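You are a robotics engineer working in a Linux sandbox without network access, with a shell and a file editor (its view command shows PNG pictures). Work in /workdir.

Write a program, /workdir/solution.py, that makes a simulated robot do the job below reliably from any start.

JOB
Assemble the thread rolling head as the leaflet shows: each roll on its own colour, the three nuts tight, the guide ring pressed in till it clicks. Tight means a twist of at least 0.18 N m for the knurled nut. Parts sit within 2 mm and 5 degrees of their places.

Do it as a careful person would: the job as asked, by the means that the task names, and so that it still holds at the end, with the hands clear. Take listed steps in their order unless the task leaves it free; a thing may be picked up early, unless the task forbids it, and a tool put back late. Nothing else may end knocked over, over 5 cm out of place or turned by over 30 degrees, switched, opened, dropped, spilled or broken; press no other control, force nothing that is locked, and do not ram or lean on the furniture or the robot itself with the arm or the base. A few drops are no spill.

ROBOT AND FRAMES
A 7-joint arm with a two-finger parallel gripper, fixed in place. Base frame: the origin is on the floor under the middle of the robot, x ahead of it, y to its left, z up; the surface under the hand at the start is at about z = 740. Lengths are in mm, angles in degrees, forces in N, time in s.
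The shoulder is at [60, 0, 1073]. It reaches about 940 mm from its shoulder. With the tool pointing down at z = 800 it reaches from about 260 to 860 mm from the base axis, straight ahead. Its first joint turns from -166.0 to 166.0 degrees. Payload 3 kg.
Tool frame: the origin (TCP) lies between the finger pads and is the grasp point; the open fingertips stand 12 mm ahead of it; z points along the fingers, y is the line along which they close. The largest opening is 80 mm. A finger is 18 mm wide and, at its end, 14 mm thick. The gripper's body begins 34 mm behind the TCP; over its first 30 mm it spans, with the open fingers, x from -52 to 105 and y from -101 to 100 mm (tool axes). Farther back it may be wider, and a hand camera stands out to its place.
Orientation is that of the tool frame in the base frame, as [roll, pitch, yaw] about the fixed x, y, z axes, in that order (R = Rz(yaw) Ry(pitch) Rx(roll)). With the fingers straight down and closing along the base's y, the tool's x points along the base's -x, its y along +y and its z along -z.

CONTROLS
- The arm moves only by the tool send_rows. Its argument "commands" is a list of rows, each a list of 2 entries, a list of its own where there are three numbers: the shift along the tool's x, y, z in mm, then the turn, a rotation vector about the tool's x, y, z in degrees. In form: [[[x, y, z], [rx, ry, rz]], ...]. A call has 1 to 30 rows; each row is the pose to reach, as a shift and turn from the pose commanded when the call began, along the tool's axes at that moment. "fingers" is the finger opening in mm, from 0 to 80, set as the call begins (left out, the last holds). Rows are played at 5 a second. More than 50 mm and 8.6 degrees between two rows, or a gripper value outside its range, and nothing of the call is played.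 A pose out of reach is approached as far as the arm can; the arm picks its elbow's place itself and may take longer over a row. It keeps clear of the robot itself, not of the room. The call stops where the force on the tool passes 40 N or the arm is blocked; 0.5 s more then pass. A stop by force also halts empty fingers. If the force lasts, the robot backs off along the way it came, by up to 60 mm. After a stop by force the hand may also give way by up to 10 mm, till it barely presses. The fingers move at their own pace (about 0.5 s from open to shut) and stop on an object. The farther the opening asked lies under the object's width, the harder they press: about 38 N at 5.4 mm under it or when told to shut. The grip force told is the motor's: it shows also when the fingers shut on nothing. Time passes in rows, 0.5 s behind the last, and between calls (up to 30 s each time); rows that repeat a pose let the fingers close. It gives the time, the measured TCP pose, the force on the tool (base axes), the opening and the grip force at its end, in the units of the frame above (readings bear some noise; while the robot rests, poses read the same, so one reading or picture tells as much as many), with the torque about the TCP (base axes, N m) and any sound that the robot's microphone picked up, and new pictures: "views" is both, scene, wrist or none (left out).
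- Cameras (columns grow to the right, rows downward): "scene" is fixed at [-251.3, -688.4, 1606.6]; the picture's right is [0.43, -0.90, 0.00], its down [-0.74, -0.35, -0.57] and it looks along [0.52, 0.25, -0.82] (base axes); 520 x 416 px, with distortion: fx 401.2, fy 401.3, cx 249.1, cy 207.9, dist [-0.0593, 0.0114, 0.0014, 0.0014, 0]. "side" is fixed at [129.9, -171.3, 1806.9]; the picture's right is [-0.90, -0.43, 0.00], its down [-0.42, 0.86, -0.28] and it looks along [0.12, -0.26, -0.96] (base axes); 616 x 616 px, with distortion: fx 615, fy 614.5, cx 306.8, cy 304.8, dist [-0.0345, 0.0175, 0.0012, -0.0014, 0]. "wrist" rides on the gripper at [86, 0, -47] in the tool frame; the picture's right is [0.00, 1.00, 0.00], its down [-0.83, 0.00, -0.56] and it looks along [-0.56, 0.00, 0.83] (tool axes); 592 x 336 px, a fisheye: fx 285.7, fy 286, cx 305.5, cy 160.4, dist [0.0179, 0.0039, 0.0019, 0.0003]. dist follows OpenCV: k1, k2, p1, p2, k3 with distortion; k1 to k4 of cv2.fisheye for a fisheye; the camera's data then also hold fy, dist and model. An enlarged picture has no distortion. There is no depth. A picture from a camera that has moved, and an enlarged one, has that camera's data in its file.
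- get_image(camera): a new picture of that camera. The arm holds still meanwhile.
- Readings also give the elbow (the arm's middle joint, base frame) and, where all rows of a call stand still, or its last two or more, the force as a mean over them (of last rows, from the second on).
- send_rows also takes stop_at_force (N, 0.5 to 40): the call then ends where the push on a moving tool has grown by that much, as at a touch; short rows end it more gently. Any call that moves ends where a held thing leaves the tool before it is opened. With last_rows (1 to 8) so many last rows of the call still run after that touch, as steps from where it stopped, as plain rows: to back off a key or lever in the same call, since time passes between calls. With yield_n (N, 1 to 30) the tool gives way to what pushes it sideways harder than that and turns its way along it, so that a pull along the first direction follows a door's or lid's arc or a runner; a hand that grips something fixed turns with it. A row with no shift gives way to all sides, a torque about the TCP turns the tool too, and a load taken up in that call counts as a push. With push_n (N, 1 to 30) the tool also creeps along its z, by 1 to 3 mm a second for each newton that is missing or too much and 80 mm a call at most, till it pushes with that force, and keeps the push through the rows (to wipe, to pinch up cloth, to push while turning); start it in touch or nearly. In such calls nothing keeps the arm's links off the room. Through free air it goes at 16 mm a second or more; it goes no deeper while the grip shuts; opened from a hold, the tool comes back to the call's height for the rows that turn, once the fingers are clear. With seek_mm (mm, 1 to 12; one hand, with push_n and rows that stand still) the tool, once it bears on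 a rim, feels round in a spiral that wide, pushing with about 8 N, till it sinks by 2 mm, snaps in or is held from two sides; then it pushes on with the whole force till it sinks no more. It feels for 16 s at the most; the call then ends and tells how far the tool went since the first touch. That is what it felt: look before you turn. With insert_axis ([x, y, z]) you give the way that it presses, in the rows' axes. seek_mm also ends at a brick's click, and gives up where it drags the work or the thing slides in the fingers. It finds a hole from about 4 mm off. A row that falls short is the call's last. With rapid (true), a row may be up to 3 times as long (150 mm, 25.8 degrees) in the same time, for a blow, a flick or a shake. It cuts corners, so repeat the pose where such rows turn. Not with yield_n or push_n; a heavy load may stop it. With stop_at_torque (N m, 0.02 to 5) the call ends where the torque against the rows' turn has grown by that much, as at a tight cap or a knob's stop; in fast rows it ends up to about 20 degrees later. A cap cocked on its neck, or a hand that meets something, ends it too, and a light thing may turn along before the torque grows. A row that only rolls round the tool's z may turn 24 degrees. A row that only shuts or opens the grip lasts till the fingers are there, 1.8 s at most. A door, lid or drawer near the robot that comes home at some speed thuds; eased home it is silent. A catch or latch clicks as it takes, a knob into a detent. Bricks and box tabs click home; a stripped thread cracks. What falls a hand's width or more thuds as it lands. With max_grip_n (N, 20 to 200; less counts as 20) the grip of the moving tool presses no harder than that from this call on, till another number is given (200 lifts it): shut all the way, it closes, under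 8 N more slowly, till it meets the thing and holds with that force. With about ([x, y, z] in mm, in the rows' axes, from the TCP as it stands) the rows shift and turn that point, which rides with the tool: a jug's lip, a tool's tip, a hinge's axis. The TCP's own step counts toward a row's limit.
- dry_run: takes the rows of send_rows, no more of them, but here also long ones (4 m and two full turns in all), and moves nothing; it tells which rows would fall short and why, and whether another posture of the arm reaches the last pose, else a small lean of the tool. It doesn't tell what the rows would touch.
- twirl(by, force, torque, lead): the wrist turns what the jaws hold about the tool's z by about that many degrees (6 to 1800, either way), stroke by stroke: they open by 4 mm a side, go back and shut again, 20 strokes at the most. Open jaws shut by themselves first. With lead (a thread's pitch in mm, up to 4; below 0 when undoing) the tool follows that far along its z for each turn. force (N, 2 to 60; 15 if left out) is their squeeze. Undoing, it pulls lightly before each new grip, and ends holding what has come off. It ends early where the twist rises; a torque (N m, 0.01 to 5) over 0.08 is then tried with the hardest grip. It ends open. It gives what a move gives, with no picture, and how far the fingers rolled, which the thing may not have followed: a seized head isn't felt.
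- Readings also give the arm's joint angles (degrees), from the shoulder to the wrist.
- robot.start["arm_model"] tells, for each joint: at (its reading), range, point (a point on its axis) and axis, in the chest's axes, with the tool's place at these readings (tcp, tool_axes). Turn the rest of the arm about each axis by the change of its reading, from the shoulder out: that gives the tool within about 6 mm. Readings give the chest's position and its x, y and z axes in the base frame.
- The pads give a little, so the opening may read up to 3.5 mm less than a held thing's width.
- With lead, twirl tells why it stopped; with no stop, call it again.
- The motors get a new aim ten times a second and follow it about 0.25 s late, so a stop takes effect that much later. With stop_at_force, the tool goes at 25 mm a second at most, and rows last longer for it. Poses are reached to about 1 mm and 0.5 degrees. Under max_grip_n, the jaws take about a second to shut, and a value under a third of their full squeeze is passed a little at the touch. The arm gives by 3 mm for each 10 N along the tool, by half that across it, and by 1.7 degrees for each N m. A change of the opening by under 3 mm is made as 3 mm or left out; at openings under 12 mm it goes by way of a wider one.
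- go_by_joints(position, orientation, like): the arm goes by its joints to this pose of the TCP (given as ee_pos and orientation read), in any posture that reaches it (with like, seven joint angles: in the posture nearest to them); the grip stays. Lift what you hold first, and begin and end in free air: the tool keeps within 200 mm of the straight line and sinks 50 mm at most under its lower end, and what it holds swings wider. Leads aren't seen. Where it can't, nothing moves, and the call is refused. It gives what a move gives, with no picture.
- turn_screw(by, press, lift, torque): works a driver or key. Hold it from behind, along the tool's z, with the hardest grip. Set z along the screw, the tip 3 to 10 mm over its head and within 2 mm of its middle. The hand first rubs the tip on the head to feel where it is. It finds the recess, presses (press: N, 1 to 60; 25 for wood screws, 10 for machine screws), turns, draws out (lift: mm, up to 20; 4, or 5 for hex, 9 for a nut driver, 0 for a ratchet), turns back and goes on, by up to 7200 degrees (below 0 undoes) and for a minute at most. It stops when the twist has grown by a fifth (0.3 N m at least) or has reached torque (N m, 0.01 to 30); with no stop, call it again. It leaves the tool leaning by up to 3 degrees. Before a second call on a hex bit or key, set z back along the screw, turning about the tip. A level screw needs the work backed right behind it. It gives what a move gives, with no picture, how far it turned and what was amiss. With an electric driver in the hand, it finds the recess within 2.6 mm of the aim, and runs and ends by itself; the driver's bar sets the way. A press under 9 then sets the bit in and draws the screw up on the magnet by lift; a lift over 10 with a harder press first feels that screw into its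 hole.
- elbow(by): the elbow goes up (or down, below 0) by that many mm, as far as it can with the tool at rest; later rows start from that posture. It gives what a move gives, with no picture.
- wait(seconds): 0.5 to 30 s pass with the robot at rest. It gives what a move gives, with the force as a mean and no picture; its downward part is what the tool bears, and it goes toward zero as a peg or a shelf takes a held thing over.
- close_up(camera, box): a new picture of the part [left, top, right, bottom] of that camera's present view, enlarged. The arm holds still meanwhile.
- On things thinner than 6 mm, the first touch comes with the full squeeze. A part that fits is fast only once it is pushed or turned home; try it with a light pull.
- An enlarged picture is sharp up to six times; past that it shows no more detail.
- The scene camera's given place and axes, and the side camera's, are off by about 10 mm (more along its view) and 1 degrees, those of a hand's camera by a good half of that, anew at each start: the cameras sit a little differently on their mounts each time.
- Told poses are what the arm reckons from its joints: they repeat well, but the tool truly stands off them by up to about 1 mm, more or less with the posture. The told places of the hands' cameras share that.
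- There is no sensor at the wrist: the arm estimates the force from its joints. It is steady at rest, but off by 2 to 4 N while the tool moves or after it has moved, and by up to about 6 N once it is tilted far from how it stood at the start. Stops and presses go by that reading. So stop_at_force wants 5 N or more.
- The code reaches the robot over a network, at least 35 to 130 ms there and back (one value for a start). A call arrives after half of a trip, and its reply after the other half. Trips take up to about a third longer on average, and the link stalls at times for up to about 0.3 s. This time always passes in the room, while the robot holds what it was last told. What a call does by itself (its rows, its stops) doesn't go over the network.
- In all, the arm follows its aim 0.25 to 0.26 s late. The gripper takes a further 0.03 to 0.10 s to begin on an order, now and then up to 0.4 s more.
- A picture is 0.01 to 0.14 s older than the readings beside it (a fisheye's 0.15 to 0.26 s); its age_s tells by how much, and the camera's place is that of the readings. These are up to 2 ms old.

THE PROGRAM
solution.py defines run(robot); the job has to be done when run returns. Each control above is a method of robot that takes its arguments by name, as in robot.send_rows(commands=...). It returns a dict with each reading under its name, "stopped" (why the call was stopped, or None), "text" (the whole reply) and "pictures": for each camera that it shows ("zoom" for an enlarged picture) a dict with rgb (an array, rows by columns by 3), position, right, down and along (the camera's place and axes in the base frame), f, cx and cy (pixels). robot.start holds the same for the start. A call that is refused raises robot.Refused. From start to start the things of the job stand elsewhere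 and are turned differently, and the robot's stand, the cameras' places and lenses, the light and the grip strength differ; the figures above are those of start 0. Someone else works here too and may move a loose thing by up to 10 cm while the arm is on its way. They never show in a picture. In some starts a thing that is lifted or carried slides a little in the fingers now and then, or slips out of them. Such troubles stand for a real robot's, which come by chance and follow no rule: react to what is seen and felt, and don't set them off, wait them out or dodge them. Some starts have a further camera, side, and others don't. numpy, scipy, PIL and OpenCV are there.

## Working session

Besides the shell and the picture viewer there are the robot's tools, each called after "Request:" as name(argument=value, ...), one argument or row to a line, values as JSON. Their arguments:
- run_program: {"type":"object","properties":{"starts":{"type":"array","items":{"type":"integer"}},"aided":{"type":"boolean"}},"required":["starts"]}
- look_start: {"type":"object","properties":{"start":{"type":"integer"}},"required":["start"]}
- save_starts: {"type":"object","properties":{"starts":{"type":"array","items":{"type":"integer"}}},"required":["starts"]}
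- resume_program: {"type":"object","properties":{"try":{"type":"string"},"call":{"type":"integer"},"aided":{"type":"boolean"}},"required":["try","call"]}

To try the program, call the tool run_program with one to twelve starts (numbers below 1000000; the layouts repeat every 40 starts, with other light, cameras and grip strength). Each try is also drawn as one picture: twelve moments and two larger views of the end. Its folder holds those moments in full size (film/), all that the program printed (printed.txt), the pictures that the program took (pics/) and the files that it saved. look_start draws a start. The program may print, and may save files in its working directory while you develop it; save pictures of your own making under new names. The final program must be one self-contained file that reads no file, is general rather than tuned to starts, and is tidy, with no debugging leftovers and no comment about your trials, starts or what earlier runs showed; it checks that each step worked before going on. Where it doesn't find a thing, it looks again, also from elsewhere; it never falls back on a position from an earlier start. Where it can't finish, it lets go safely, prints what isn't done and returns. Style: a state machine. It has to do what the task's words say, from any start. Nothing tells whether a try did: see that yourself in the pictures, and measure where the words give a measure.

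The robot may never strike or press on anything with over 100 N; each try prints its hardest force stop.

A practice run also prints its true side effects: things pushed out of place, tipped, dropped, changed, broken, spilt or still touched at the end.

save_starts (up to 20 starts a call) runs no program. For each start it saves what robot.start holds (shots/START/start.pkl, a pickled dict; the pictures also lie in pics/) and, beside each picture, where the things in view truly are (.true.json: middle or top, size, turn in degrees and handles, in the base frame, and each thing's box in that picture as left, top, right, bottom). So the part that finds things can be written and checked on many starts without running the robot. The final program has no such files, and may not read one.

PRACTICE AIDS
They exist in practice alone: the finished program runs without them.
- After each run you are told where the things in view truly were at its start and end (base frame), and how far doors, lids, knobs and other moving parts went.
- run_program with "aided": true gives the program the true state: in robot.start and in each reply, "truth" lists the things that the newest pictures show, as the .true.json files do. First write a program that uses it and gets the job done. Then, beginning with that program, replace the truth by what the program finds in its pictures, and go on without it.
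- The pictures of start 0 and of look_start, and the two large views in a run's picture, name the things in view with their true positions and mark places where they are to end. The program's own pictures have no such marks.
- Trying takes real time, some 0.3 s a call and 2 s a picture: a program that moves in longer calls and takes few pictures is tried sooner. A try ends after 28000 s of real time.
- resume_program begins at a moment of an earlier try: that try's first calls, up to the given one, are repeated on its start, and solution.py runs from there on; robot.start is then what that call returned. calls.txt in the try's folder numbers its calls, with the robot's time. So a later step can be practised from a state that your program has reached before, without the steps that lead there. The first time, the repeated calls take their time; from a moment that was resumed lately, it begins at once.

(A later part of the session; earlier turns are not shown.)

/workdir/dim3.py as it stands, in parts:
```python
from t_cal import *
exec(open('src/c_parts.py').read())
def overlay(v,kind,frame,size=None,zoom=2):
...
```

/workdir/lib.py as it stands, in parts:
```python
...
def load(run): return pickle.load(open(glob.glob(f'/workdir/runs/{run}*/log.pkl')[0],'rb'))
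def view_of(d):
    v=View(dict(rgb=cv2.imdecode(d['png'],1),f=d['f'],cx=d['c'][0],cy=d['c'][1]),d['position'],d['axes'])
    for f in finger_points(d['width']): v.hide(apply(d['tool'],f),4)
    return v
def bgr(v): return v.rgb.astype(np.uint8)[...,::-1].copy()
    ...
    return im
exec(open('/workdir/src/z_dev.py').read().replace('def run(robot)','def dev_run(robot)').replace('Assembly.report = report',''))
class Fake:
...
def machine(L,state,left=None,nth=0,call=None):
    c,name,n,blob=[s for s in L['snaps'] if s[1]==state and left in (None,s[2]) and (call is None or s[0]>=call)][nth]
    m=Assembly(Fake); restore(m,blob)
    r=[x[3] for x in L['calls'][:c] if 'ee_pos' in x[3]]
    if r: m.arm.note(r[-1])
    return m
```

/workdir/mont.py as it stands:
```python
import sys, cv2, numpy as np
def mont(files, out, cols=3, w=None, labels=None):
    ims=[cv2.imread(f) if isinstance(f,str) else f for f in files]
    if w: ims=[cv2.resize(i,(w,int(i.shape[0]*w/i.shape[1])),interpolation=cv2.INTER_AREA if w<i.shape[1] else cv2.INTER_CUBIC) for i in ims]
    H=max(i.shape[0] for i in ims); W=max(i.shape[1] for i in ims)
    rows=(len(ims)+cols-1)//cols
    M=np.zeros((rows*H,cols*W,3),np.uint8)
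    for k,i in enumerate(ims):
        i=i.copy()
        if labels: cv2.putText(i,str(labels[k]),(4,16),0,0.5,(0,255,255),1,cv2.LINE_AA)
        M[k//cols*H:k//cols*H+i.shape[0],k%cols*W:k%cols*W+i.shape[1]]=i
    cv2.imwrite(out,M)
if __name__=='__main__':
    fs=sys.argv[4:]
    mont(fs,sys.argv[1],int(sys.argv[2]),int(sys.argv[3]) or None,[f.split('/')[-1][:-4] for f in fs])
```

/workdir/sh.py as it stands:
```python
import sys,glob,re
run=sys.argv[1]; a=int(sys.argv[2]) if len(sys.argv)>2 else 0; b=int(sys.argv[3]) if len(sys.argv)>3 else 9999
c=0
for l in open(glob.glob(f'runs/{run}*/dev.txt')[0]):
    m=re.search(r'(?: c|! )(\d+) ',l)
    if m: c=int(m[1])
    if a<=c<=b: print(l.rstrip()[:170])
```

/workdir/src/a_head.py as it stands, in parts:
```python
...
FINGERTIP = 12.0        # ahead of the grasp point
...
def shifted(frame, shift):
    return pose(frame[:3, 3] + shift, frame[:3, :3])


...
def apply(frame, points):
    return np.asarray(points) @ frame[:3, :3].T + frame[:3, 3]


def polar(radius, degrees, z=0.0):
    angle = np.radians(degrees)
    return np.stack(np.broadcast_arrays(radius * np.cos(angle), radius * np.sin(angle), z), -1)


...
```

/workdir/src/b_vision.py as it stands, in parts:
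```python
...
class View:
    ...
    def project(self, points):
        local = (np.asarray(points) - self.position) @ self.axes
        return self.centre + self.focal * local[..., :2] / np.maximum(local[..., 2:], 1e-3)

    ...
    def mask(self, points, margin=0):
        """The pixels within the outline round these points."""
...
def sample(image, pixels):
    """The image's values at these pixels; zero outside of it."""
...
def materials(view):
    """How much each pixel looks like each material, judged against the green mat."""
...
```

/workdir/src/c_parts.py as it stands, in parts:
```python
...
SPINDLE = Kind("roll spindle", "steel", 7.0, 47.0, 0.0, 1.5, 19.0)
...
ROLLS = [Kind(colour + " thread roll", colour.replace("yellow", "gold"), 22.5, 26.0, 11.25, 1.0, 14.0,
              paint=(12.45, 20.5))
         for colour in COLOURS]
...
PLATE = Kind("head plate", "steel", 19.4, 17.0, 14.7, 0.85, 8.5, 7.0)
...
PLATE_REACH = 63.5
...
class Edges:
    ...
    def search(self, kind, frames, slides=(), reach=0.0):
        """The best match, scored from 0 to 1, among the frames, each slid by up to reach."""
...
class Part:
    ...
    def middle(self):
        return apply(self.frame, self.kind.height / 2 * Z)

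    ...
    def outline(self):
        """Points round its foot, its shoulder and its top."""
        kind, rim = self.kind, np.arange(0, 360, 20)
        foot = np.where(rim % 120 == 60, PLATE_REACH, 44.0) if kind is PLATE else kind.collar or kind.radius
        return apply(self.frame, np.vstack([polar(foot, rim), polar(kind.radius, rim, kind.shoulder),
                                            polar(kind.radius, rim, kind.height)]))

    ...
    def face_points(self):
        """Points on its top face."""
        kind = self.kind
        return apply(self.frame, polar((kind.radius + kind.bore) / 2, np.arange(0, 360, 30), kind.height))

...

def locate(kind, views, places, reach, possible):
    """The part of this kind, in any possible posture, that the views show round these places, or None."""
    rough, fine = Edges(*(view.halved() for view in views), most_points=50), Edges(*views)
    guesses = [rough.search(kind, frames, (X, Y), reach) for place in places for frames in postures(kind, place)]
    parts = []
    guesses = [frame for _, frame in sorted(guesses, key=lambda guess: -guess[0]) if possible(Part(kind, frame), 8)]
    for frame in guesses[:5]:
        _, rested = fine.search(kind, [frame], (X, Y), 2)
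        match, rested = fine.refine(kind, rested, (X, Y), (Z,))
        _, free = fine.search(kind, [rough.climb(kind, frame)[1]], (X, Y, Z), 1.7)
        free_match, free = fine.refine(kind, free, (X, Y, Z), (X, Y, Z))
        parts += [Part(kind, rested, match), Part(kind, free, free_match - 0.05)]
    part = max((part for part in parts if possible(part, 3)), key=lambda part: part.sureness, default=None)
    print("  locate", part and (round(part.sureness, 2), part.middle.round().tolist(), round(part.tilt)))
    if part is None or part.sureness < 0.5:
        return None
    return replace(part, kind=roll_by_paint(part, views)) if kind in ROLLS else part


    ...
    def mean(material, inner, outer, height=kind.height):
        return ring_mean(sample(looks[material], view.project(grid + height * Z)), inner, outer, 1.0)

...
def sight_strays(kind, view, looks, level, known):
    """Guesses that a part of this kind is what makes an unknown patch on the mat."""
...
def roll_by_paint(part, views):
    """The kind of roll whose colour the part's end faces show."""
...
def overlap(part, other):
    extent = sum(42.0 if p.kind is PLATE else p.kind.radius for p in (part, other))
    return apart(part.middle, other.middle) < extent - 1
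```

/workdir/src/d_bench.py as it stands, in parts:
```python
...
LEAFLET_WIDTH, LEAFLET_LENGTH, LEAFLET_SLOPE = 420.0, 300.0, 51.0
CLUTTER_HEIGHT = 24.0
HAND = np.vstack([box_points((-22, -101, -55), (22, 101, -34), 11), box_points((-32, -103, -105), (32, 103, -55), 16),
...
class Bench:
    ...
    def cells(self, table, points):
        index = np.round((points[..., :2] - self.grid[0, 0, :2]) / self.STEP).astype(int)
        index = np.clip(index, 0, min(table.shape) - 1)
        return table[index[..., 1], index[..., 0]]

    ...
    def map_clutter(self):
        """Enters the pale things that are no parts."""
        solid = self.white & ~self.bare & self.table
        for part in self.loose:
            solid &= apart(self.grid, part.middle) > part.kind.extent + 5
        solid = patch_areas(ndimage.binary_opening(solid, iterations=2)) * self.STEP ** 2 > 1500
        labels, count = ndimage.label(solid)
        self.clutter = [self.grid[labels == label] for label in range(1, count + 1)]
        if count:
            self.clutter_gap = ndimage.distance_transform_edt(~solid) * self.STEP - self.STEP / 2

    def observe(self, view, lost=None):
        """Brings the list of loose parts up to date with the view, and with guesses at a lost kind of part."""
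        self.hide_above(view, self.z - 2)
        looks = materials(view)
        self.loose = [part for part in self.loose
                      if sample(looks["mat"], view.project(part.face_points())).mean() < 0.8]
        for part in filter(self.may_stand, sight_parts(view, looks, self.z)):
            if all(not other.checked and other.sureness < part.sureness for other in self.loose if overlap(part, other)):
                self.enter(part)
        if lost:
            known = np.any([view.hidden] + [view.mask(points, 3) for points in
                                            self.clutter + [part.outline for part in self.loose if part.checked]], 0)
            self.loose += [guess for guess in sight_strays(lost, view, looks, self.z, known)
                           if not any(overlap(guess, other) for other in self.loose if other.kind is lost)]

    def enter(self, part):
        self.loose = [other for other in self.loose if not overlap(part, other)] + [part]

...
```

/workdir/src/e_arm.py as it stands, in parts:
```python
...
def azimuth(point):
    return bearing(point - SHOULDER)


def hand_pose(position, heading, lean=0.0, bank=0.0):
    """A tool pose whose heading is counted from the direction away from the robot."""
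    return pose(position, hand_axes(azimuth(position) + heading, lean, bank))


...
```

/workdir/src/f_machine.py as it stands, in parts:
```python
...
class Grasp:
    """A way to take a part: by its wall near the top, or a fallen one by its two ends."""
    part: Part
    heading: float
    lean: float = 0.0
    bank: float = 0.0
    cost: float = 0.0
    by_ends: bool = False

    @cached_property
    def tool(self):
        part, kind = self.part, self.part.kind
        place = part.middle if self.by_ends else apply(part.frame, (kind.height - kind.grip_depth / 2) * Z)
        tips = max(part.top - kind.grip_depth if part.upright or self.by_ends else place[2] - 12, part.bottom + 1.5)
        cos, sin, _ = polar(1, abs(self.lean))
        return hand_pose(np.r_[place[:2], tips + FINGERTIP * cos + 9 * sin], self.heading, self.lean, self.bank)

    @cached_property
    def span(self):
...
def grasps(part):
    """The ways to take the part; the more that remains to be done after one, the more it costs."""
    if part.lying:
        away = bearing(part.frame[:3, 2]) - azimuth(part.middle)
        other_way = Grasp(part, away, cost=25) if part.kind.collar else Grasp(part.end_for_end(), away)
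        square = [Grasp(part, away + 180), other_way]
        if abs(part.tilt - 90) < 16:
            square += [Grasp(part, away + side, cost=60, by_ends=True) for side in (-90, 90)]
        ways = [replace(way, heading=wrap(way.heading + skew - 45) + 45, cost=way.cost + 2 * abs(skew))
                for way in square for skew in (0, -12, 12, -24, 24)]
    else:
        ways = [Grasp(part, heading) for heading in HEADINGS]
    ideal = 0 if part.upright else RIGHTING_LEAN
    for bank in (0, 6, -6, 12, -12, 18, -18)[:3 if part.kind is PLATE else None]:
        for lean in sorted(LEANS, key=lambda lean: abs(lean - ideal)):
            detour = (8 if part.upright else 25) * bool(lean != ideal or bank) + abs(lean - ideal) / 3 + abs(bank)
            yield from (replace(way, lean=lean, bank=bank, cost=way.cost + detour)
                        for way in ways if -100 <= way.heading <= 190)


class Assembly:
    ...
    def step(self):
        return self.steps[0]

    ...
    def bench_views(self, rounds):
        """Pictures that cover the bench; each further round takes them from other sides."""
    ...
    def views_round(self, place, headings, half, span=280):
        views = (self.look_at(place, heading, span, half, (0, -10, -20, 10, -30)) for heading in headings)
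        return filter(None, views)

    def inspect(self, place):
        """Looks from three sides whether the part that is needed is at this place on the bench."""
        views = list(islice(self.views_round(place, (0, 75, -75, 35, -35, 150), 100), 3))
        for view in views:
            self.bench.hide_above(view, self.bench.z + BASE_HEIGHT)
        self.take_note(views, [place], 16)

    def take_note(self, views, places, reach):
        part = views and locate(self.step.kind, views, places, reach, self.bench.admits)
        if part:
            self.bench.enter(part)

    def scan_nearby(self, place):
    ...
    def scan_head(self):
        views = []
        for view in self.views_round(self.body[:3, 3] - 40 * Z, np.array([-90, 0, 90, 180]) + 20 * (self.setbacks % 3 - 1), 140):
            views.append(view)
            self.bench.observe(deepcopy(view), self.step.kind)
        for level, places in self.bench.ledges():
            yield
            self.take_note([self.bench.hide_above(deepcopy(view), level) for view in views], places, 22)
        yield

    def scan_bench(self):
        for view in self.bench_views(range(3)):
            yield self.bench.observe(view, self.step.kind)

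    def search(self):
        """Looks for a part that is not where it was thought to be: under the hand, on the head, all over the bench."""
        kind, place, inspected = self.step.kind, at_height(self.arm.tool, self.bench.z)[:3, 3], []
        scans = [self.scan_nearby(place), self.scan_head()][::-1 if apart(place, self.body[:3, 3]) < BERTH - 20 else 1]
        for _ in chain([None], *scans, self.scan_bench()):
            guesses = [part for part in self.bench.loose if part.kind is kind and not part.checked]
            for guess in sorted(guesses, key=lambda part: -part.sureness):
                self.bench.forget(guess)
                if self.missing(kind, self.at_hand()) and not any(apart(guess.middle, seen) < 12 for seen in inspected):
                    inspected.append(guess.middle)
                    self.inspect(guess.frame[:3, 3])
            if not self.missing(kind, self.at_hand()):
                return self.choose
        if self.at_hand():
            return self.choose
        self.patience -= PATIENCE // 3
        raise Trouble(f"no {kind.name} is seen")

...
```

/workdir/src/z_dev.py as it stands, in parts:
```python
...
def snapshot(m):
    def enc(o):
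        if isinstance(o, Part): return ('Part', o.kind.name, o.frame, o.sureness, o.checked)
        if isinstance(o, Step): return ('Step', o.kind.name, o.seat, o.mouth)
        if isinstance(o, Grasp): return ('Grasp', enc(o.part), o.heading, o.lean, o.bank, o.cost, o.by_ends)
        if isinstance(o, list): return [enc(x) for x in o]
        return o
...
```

View /workdir/v/a.png

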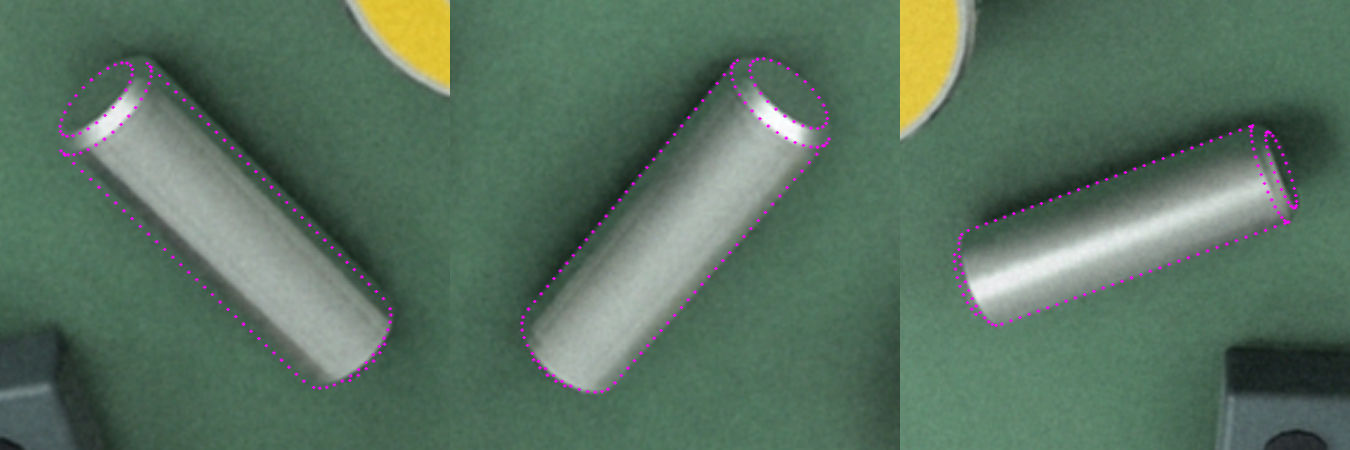

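```bash
cd /workdir && python3 - <<'EOF'
import glob,re,collections
D=collections.defaultdict(list)
for f in sorted(glob.glob('runs/021*/dev.txt')):
    k=None
    for l in open(f):
        m=re.match(r'search c(\d+) t\d+ (.*)',l)
        if m: k=m[2].split()[-1]
        m=re.search(r'locate \(np.float64\(([\d.]+)\), (\[.*\]), (\d+)',l)
        if m: D[k].append(float(m[1]))
for k,v in D.items(): print(k,sorted(v)[::-1][:40])
EOF
python3 sh.py 021_start81 60 | grep -v "locate (np.float64(0.[012]" | cut -c1-140 | head -60; python3 sh.py 021_start87 20 | grep -v "locate (np.float64(0.[012]" | cut -c1-140 | tail -50
```

```text
spindle [0.66, 0.65, 0.64, 0.64, 0.64, 0.63, 0.63, 0.62, 0.62, 0.62, 0.62, 0.61, 0.61, 0.61, 0.61, 0.61, 0.61, 0.61, 0.61, 0.61, 0.6, 0.6, 0.6, 0.6, 0.59, 0.58, 0.57, 0.54, 0.53, 0.53, 0.51, 0.5, 0.49, 0.48, 0.48, 0.47, 0.46, 0.44, 0.44, 0.43]
bush [0.82, 0.78, 0.76, 0.71, 0.65, 0.64, 0.63, 0.61, 0.29]
roll [0.88, 0.88, 0.82, 0.8, 0.35, 0.23, 0.16, 0.16, 0.16, 0.12, 0.11, 0.11, 0.11]
sleeve [0.84, 0.83, 0.79, 0.79, 0.7, 0.67, 0.66, 0.62, 0.35, 0.25, 0.25, 0.15]
plate [0.82, 0.82]
nut [0.8, 0.79, 0.76, 0.75, 0.74, 0.67, 0.27, 0.24, 0.22, 0.21, 0.2, 0.16, 0.15]
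ring [0.74]
relay c62 t123 roll spindle
  set down 10 [433. 596. 781.] 0
  convey 143 143
  near 0.61 [0.7 0.5] 20 0 0 0
  convey 407 224
  inhand 0.79 [-0.13 -0.02 -0.  ] [0. 0. 0.] w 13.0
  inhand 0.80 [ 0.05  0.   -0.24] [-0.  -0.4 -0. ] w 13.0
  left 0.2 [-1.9, -2.4, 7.1] short 0
  check 0.85 [-0.3  0.1  0.4]
choose c78 t152 roll spindle
  near 0.65 [-0.7  0.1] 20 0 0 0
  convey 597 393
DROP 16 roll spindle h112 [(12, 230, 765, 90)]
align: the roll spindle has slipped out
recover c88 t170 roll spindle
  check 0.11 [-0.5  0.2 11. ]
  check 0.18 [0.4 0.8 8.1]
check: the roll spindle is not in its place
search c94 t178 roll spindle
  locate (np.float64(0.61), [276.0, 386.0, 747.0], 90)
  locate (np.float64(0.33), [457.0, 410.0, 830.0], 50)
  locate (np.float64(0.35), [279.0, 668.0, 751.0], 88)
  locate (np.float64(0.34), [290.0, 223.0, 747.0], 90)
  locate (np.float64(0.32), [346.0, 192.0, 747.0], 91)
  locate (np.float64(0.65), [277.0, 387.0, 747.0], 90)
  locate (np.float64(0.35), [372.0, 575.0, 751.0], 90)
  locate (np.float64(0.39), [69.0, 934.0, 747.0], 90)
search: no roll spindle is seen
recover c210 t460 roll spindle
search c211 t461 roll spindle
  locate (np.float64(0.32), [342.0, 604.0, 756.0], 62)
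  locate (np.float64(0.36), [56.0, 919.0, 747.0], 90)
  locate (np.float64(0.34), [372.0, 576.0, 750.0], 87)
  locate (np.float64(0.34), [280.0, 668.0, 751.0], 89)
  locate (np.float64(0.64), [276.0, 386.0, 747.0], 90)
  locate (np.float64(0.33), [440.0, 408.0, 830.0], 50)
  locate (np.float64(0.39), [68.0, 933.0, 747.0], 90)
  locate (np.float64(0.64), [277.0, 387.0, 747.0], 90)
choose c324 t728 roll spindle
  near 0.72 [-0.3 -0.6] 101 -20 0 90
relay c330 t742 roll spindle
  set down 20 [273. 356. 756.] -40
  convey 31 31
search c335 t756 roll spindle
  locate (np.float64(0.6), [286.0, 364.0, 746.0], 90)
  locate (np.float64(0.59), [286.0, 364.0, 747.0], 90)
  locate (np.float64(0.36), [280.0, 668.0, 751.0], 89)
  locate (np.float64(0.34), [348.0, 602.0, 765.0], 57)
  locate (np.float64(0.32), [375.0, 234.0, 766.0], 39)
  locate (np.float64(0.32), [280.0, 668.0, 751.0], 81)
  locate (np.float64(0.32), [438.0, 409.0, 830.0], 50)
  locate (np.float64(0.32), [291.0, 222.0, 747.0], 90)
  locate (np.float64(0.33), [371.0, 578.0, 747.0], 90)
  locate (np.float64(0.39), [68.0, 934.0, 747.0], 90)
  locate (np.float64(0.62), [286.0, 364.0, 746.0], 90)
  locate (np.float64(0.57), [286.0, 364.0, 747.0], 91)
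choose c517 t1196 roll spindle
  near 0.68 [-1.   0.1] -40 22 0 89
relay c522 t1206 roll spindle
  set down 67 [ 73. 556. 778.] 40
recover c226 t527 roll spindle
search c227 t531 roll spindle
  locate (np.float64(0.33), [455.0, 59.0, 747.0], 90)
  locate (np.float64(0.61), [439.0, 199.0, 747.0], 90)
choose c254 t597 roll spindle
approach: there is no room to take the roll spindle
recover c254 t597 roll spindle
search c255 t601 roll spindle
  locate (np.float64(0.35), [350.0, 525.0, 753.0], 87)
  locate (np.float64(0.61), [439.0, 199.0, 747.0], 90)
choose c274 t645 roll spindle
approach: there is no room to take the roll spindle
recover c274 t645 roll spindle
search c275 t650 roll spindle
  locate (np.float64(0.38), [502.0, 61.0, 762.0], 37)
  locate (np.float64(0.62), [439.0, 199.0, 747.0], 90)
choose c308 t730 roll spindle
approach: there is no room to take the roll spindle
recover c308 t730 roll spindle
search c309 t734 roll spindle
  locate (np.float64(0.32), [455.0, 56.0, 747.0], 90)
  locate (np.float64(0.61), [439.0, 199.0, 747.0], 90)
choose c329 t785 roll spindle
approach: there is no room to take the roll spindle
recover c329 t785 roll spindle
search c330 t789 roll spindle
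  locate (np.float64(0.32), [484.0, 125.0, 747.0], 90)
  locate (np.float64(0.51), [440.0, 199.0, 749.0], 96)
choose c392 t940 roll spindle
approach: there is no room to take the roll spindle
recover c392 t940 roll spindle
search c393 t949 roll spindle
  locate (np.float64(0.38), [502.0, 61.0, 762.0], 36)
  locate (np.float64(0.62), [439.0, 199.0, 747.0], 90)
choose c425 t1028 roll spindle
approach: there is no room to take the roll spindle
recover c425 t1028 roll spindle
search c426 t1032 roll spindle
  locate (np.float64(0.35), [455.0, 56.0, 747.0], 90)
  locate (np.float64(0.61), [439.0, 200.0, 747.0], 90)
choose c446 t1082 roll spindle
approach: there is no room to take the roll spindle
recover c446 t1082 roll spindle
search c447 t1087 roll spindle
  locate (np.float64(0.31), [349.0, 526.0, 747.0], 90)
  locate (np.float64(0.61), [439.0, 199.0, 747.0], 90)
choose c464 t1126 roll spindle
approach: there is no room to take the roll spindle
Not done; still to be fitted: roll spindle, bronze bush, bronze bush, bronze bush, red thread roll, blue thread roll, yellow thread roll, sp
END steps left 15
```

```bash
cd /workdir && cat t_room.py; python3 - <<'EOF'
from lib import *
ims=[]
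for run,P in (('021_start83',[543,221,747]),('021_start87',[439,199,747]),('021_start81',[343,598,765])):
    L=load(run); P=np.array(P,float); n=0
    for d in L['views']:
        if d['state']=='search':
            v=view_of(d); uv=v.project(P)
            if np.linalg.norm(uv-v.centre)<(100 if '81' not in run else 200) and n<3:
                n+=1; im=bgr(v); cv2.putText(im,f"{run} {d['call']}",(5,20),0,0.7,(0,255,255),2); ims.append(cv2.resize(im,(420,420),interpolation=cv2.INTER_AREA))
    while len(ims)%3: ims.append(ims[0]*0)
cv2.imwrite('v/a.png',np.vstack([np.hstack(ims[i:i+3]) for i in range(0,len(ims),3)]))
EOF
```

```text
from lib import *
def why(m,n=12):
    out=[]; t=time.time()
    for g in grasps(m.part):
        o=g.span+9
        rc=all(reachable(shifted(g.tool,r*Z)) for r in (0,100,170)); h=m.bench.height_over(g.tool,o); f,hd=m.bench.room(g.tool,o,m.part)
        out.append((min(h,f-0.5,hd-5,0 if rc else -20),round(g.heading),g.lean,g.bank,g.by_ends,round(g.cost),rc,round(h,1),round(f,1),round(hd,1)))
    out.sort(key=lambda x:-x[0]); print(len(out),time.time()-t)
    for o in out[:n]: print(o[1:])
if __name__=='__main__':
    L=load(sys.argv[1]); m=machine(L,'approach',int(sys.argv[2]),int(sys.argv[3]))
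    print(m.part.middle,m.part.tilt,'head dir',wrap(bearing(m.body[:3,3]-m.part.middle)-azimuth(m.part.middle)),'axis',wrap(bearing(m.part.frame[:3,2])-azimuth(m.part.middle)))
    why(m)
```

View /workdir/v/a.png

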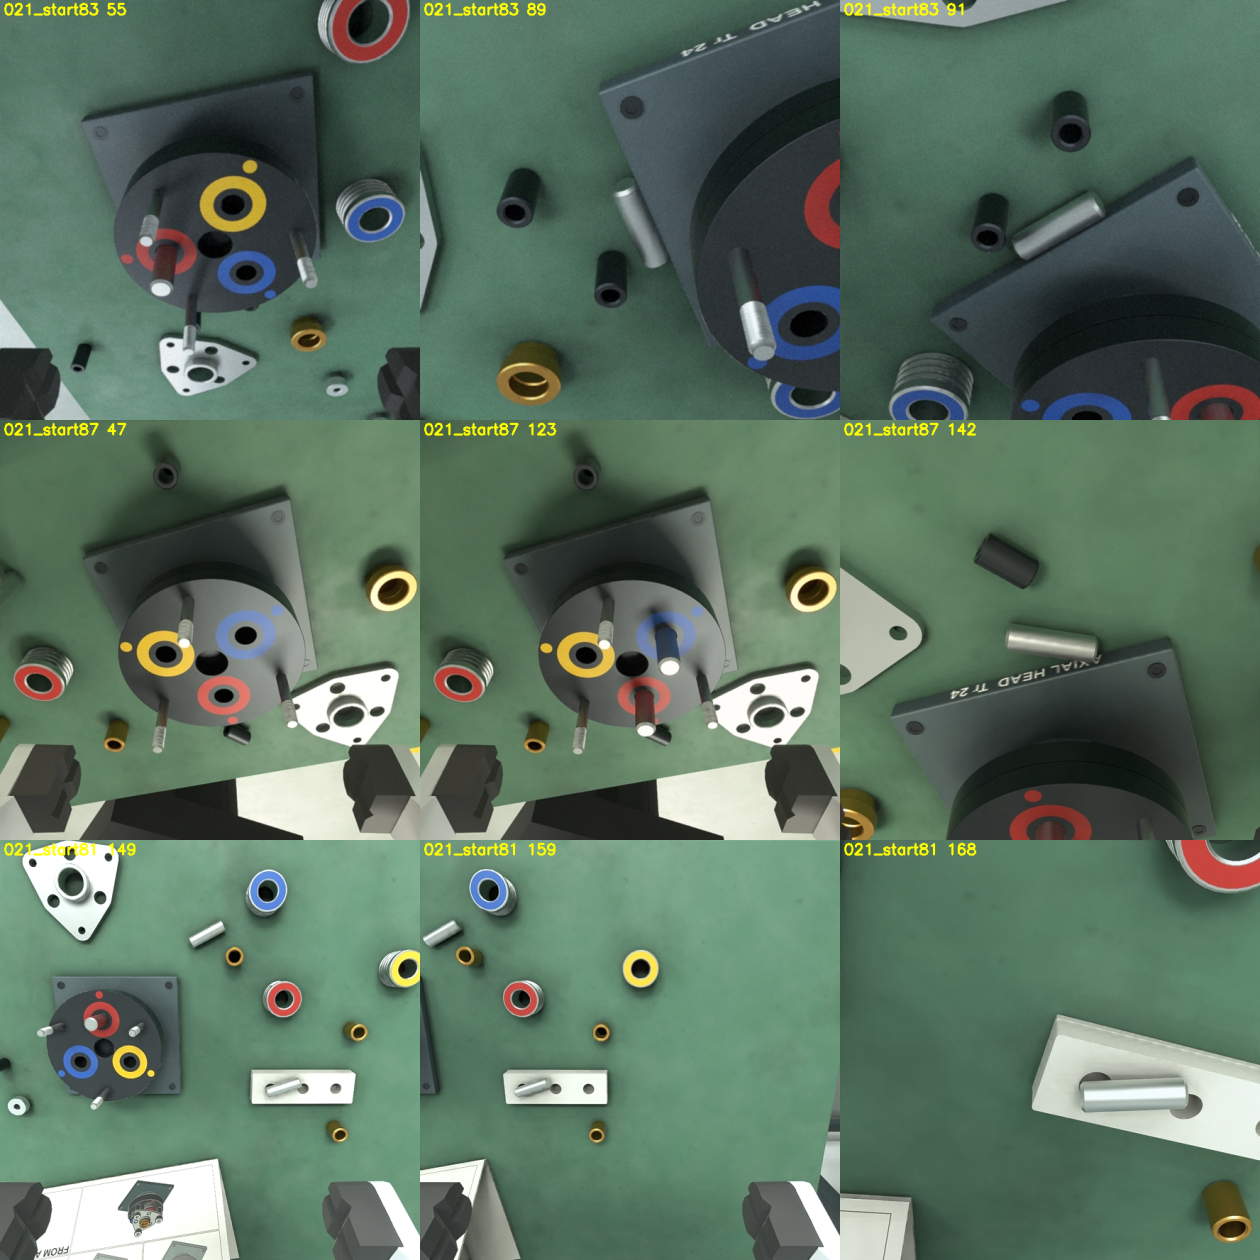

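```bash
cd /workdir && python3 - <<'EOF'
from lib import *
L=load('021_start85')
m=machine(L,'search',17,0)
print([(p.kind.name[-6:],p.middle[:2].round().tolist(),p.checked) for p in m.bench.loose])
ims=[]
for d in L['views']:
    if 38<d['call']<48:
        v=view_of(d); before=list(m.bench.loose); m.bench.observe(v,SPINDLE)
        print(d['call'],'gone',[(p.kind.name,p.middle.round()) for p in before if p not in m.bench.loose],'new',[(p.kind.name,p.middle.round(),round(p.sureness,2)) for p in m.bench.loose if p not in before])
        lk=materials(v); known=np.any([v.hidden] + [v.mask(points, 3) for points in m.bench.clutter + [part.outline for part in m.bench.loose if part.checked]], 0)
        im=bgr(v); im[known]=im[known]//2+np.array([100,0,0],np.uint8); th=(lk["shown"] - lk["mat"] > 0.5)&~known; im[th]=im[th]//2+np.array([0,0,120],np.uint8)
        ims.append(im)
cv2.imwrite('v/a.png',np.vstack([np.hstack(ims[:2]),np.hstack(ims[2:4])]))
EOF
python3 t_room.py 021_start87 15 0; python3 t_room.py 021_start83 15 0
```

```text
[('ed nut', [662.0, -110.0], True), ('ed nut', [803.0, -82.0], True), ('e ring', [932.0, 9.0], True), ('sleeve', [678.0, 282.0], True), ('e bush', [559.0, 0.0], True), ('sleeve', [720.0, -195.0], True), ('ed nut', [652.0, 23.0], True), (' plate', [708.0, 169.0], True), ('sleeve', [789.0, 21.0], True), ('e bush', [548.0, 411.0], True), ('d roll', [357.0, 226.0], True), ('d roll', [600.0, 345.0], True), ('pindle', [479.0, 353.0], True), ('d roll', [150.0, 395.0], True), ('pindle', [377.0, 429.0], True), ('e bush', [338.0, 571.0], True)]
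41 gone [] new [('roll spindle', array([416., 225., 764.]), np.float64(0.26)), ('roll spindle', array([744., 173., 764.]), np.float32(0.28))]
43 gone [('roll spindle', array([744., 173., 764.]))] new [('roll spindle', array([746., 174., 764.]), np.float32(0.27))]
45 gone [('roll spindle', array([416., 225., 764.]))] new [('roll spindle', array([677., 195., 764.]), np.float64(0.16)), ('roll spindle', array([413., 227., 764.]), np.float64(0.2)), ('roll spindle', array([381., 502., 764.]), np.float32(0.29))]
47 gone [] new [('roll spindle', array([679., 136., 764.]), np.float64(0.17))]
[440.85 199.43 749.8 ] 99.25942241611712 head dir 6.056013785963813 axis 84.04897028855748
1666 4.1977996826171875
(18, 22, 0, True, 108, True, np.float64(0.6), np.float64(3.7), np.float64(4.9))
(186, -47, -6, True, 138, True, np.float64(-2.5), np.float64(1.3), np.float64(5.5))
(186, -40, -6, True, 136, True, np.float64(-2.8), np.float64(0.8), np.float64(6.3))
(186, -40, 0, True, 130, True, np.float64(0.6), np.float64(-2.5), np.float64(2.6))
(174, -40, -6, True, 112, True, np.float64(-2.9), np.float64(-2.7), np.float64(10.1))
(186, -35, -6, True, 134, True, np.float64(-3.1), np.float64(0.4), np.float64(1.7))
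(174, -35, -6, True, 110, True, np.float64(-3.1), np.float64(-2.8), np.float64(3.2))
(186, -35, 0, True, 128, True, np.float64(0.6), np.float64(-1.9), np.float64(1.6))
(18, 22, 6, True, 139, True, np.float64(-3.5), np.float64(2.1), np.float64(2.3))
(18, 22, -6, True, 139, True, np.float64(-3.6), np.float64(2.9), np.float64(5.1))
(6, 22, 6, True, 115, True, np.float64(-3.6), np.float64(-1.1), np.float64(3.6))
(18, 26, 0, True, 134, True, np.float64(-3.8), np.float64(3.2), np.float64(7.5))
[543.12 220.81 746.8 ] 89.99999999999999 head dir 104.05369757577898 axis 19.648249429593534
1666 4.327491760253906
(122, 22, -6, True, 115, True, np.float64(-3.7), np.float64(-3.8), np.float64(0.7))
(-82, -40, -6, True, 136, True, np.float64(-2.9), np.float64(-3.9), np.float64(1.4))
(98, 22, 6, True, 115, True, np.float64(-3.7), np.float64(-4.2), np.float64(0.7))
(-58, -30, 6, True, 132, True, np.float64(-3.4), np.float64(-3.7), np.float64(0.2))
(110, 22, 0, True, 60, True, np.float64(0.5), np.float64(-4.8), np.float64(1.3))
(-82, -47, -6, True, 138, True, np.float64(-2.6), np.float64(-4.9), np.float64(0.8))
(-82, -47, -12, True, 144, True, np.float64(-5.6), np.float64(-4.4), np.float64(1.1))
(-58, -35, 6, True, 134, True, np.float64(-3.2), np.float64(-3.7), np.float64(-0.9))
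(-70, -47, 6, True, 114, True, np.float64(-2.5), np.float64(-5.4), np.float64(0.5))
(-70, -47, -6, True, 114, True, np.float64(-2.5), np.float64(-4.7), np.float64(-1.1))
(-82, -40, -12, True, 142, True, np.float64(-6.4), np.float64(-4.6), np.float64(4.4))
(-94, -40, -12, True, 166, True, np.float64(-6.4), np.float64(-5.3), np.float64(-0.8))
```

View /workdir/v/a.png

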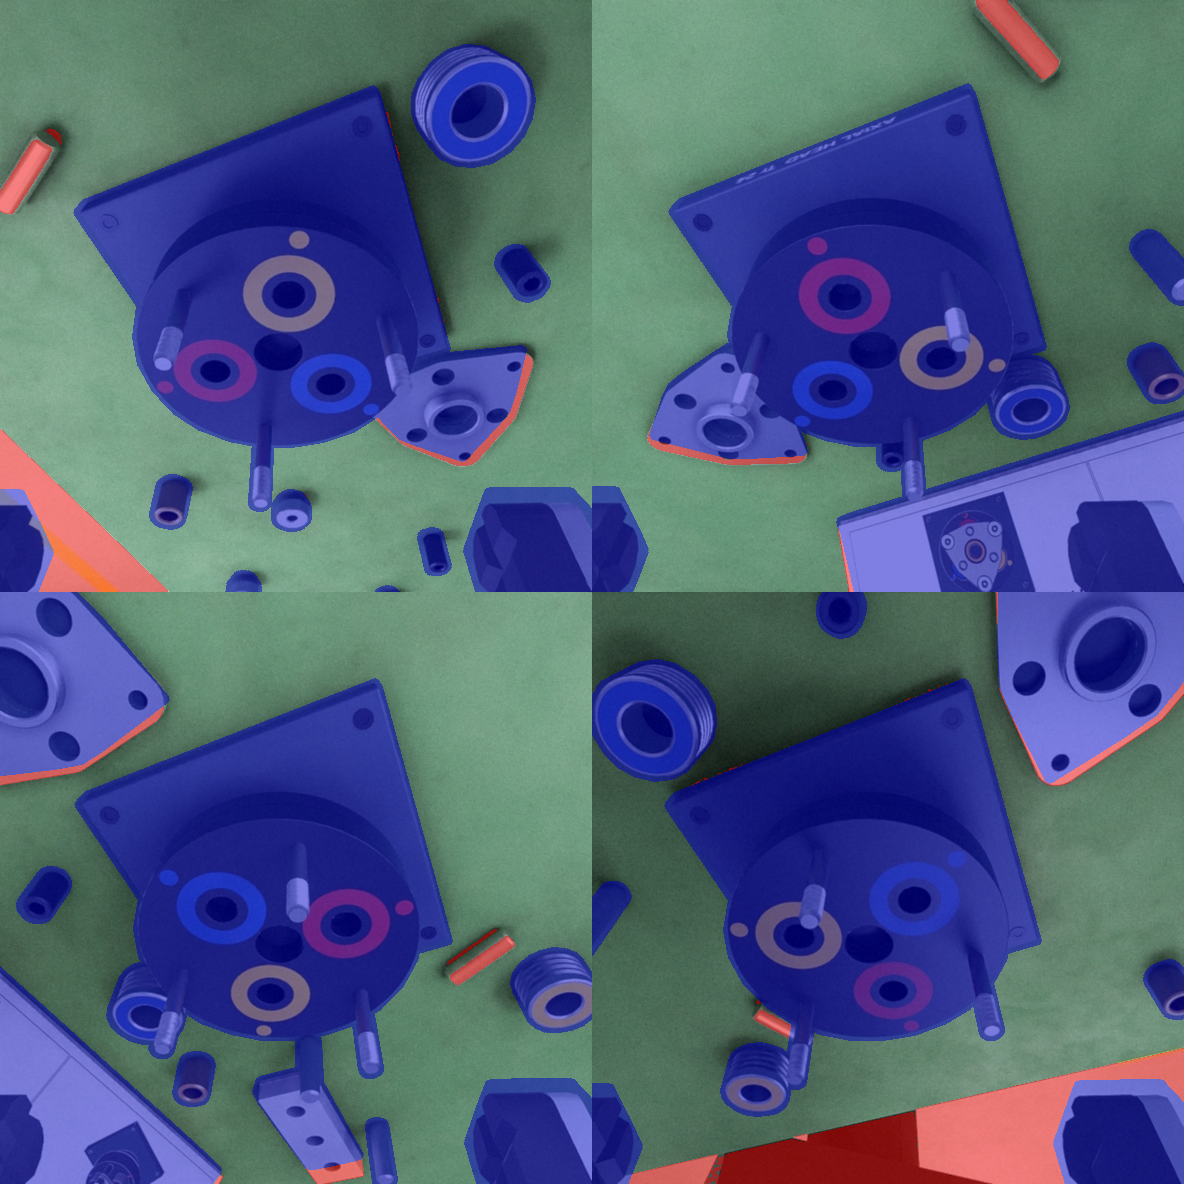

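```bash
cd /workdir && python3 - <<'EOF'
import re
def sub(f,a,b,n=1):
    s=open(f).read(); assert s.count(a)>=1,(f,a); 
    if n==1: assert s.count(a)==1,(f,a,s.count(a))
    open(f,'w').write(s.replace(a,b))
c,d,f='src/c_parts.py','src/d_bench.py','src/f_machine.py'
sub(c,'''        foot = np.where(rim % 120 == 60, PLATE_REACH, 44.0) if kind is PLATE else kind.collar or kind.radius
        return apply(self.frame, np.vstack([polar(foot, rim), polar(kind.radius, rim, kind.shoulder),
                                            polar(kind.radius, rim, kind.height)]))''',
'''        brim = np.where(rim % 120 == 60, PLATE_REACH, 44.0) if kind is PLATE else kind.radius
        return apply(self.frame, np.vstack([polar(kind.collar or brim, rim), polar(brim, rim, kind.shoulder),
                                            polar(kind.radius, rim, kind.height)]))''')
sub(c,'''def locate(kind, views, places, reach, possible):
    """The part of this kind, in any possible posture, that the views show round these places, or None."""''',
'''def locate(kind, views, places, reach, possible):
    """The part of this kind, in any possible posture, that best fits the views round these places, or None."""''')
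sub(c,'''    if part is None or part.sureness < 0.5:
        return None
    return replace(part, kind=roll_by_paint(part, views)) if kind in ROLLS else part''',
'''    return replace(part, kind=roll_by_paint(part, views)) if part and kind in ROLLS else part''')
sub(c,'(round(part.sureness, 2), part','(round(float(part.sureness), 2), part')
sub(d,'CLUTTER_HEIGHT = 24.0','CLUTTER_HEIGHT = 18.0')
sub(d,'''        self.clutter = [self.grid[labels == label] for label in range(1, count + 1)]''',
'''        self.clutter = [self.grid[labels == label] + CLUTTER_HEIGHT * Z for label in range(1, count + 1)]''')
sub(d,'''                      if sample(looks["mat"], view.project(part.face_points())).mean() < 0.8]''',
'''                      if part.lying or sample(looks["mat"], view.project(part.face_points())).mean() < 0.8]''')
sub(d,'''            known = np.any([view.hidden] + [view.mask(points, 3) for points in
                                            self.clutter + [part.outline for part in self.loose if part.checked]], 0)
            self.loose += [guess for guess in sight_strays(lost, view, looks, self.z, known)
                           if not any(overlap(guess, other) for other in self.loose if other.kind is lost)]''',
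'''            shapes = [np.vstack([top, top - CLUTTER_HEIGHT * Z]) for top in self.clutter]
            shapes += [part.outline for part in self.loose if part.checked]
            known = np.any([view.hidden] + [view.mask(points, 3) for points in shapes], 0)
            self.loose += [guess for guess in sight_strays(lost, view, looks, self.z, known)
                           if self.cells(self.table, guess.middle)
                           and not any(overlap(guess, other) for other in self.loose if other.kind is lost)]''')
sub(f,'''        self.take_note(views, [place], 16)

    def take_note(self, views, places, reach):
        part = views and locate(self.step.kind, views, places, reach, self.bench.admits)
        if part:
            self.bench.enter(part)
''','''        self.take_note(views, [place], 16, 0.42)

    def take_note(self, views, places, reach, least_match):
        part = views and locate(self.step.kind, views, places, reach, self.bench.admits)
        if part and part.sureness > least_match:
            self.bench.enter(part)
''')
sub(f,'''for view in views], places, 22)
        yield
''','''for view in views], places, 22, 0.5)
        yield

    def scan_clutter(self):
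        for top in self.bench.clutter:
            views = list(self.views_round(top.mean(0), (0, 75, -75), 130))
            yield self.take_note(views, np.unique(np.round(top / [44, 44, 1]) * [44, 44, 1], axis=0), 22, 0.5)
''')
sub(f,'chain([None], *scans, self.scan_bench())','chain([None], *scans, self.scan_bench([0]), self.scan_clutter(), self.scan_bench([1, 2]))')
sub(f,'''    def scan_bench(self):
        for view in self.bench_views(range(3)):''','''    def scan_bench(self, rounds):
        for view in self.bench_views(rounds):''')
# sideways offsets
sub(f,'''    by_ends: bool = False

''','''    by_ends: bool = False
    ahead: float = 0.0      # how far the fingers stand off the part's middle, along the heading

''')
sub(f,'''        cos, sin, _ = polar(1, abs(self.lean))
        return hand_pose(np.r_[place[:2], tips + FINGERTIP * cos + 9 * sin], self.heading, self.lean, self.bank)''',
'''        cos, sin, _ = polar(1, abs(self.lean))
        tool = hand_pose(np.r_[place[:2], tips + FINGERTIP * cos + 9 * sin], self.heading, self.lean, self.bank)
        return shifted(tool, polar(self.ahead, azimuth(place) + self.heading))''')
sub(f,'''            square += [Grasp(part, away + side, cost=60, by_ends=True) for side in (-90, 90)]''',
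'''            square += [Grasp(part, away + side, cost=60 + abs(ahead), by_ends=True, ahead=ahead)
                       for side in (-90, 90) for ahead in (0, -4, 4, -8, 8)]''')
sub('src/z_dev.py','o.cost, o.by_ends)','o.cost, o.by_ends, o.ahead)')
EOF
python3 t_room.py 021_start87 15 0; python3 t_room.py 021_start83 15 0
```

```text
[440.85 199.43 749.8 ] 99.25942241611712 head dir 6.056013785963813 axis 84.04897028855748
5194 13.77232837677002
(18, 22, 0, True, 112, True, np.float64(0.6), np.float64(7.7), np.float64(5.1))
(6, 22, 0, True, 92, True, np.float64(0.6), np.float64(3.7), np.float64(9.0))
(18, 22, 0, True, 116, True, np.float64(0.6), np.float64(11.7), np.float64(7.3))
(18, 22, 0, True, 108, True, np.float64(0.6), np.float64(3.7), np.float64(4.9))
(6, 22, 0, True, 88, True, np.float64(0.6), np.float64(-0.2), np.float64(6.0))
(186, -35, 0, True, 136, True, np.float64(0.6), np.float64(2.3), np.float64(4.1))
(186, -35, 0, True, 132, True, np.float64(0.6), np.float64(-1.1), np.float64(3.9))
(186, -40, 0, True, 134, True, np.float64(0.6), np.float64(0.2), np.float64(3.3))
(186, -47, -6, True, 142, True, np.float64(-2.4), np.float64(-1.0), np.float64(4.5))
(186, -47, -6, True, 138, True, np.float64(-2.5), np.float64(1.3), np.float64(5.5))
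(18, 22, 0, True, 112, True, np.float64(0.6), np.float64(-0.3), np.float64(2.5))
(186, -40, -6, True, 140, True, np.float64(-2.8), np.float64(-0.4), np.float64(5.5))
[543.12 220.81 746.8 ] 89.99999999999999 head dir 104.05369757577898 axis 19.648249429593534
5586 14.70487093925476
(110, 22, 0, True, 68, True, np.float64(0.5), np.float64(0.6), np.float64(2.7))
(-58, -47, 0, True, 140, True, np.float64(0.1), np.float64(-1.9), np.float64(4.1))
(-82, -40, -6, True, 140, True, np.float64(-3.0), np.float64(-2.4), np.float64(2.9))
(-82, -40, -6, True, 144, True, np.float64(-3.0), np.float64(-2.2), np.float64(3.4))
(-82, -35, -6, True, 138, True, np.float64(-3.2), np.float64(-2.5), np.float64(2.0))
(-82, -35, -6, True, 142, True, np.float64(-3.2), np.float64(-2.3), np.float64(3.1))
(110, 22, 0, True, 64, True, np.float64(0.5), np.float64(-2.2), np.float64(1.4))
(-70, -25, 6, True, 115, True, np.float64(-3.6), np.float64(-0.5), np.float64(1.9))
(110, 22, 6, True, 99, True, np.float64(-3.7), np.float64(1.2), np.float64(1.9))
(-70, -30, 6, True, 116, True, np.float64(-3.4), np.float64(-1.4), np.float64(0.9))
(-70, -35, 6, True, 118, True, np.float64(-3.2), np.float64(-2.2), np.float64(0.9))
(-58, -47, 6, True, 146, True, np.float64(-2.6), np.float64(-1.6), np.float64(0.9))
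```

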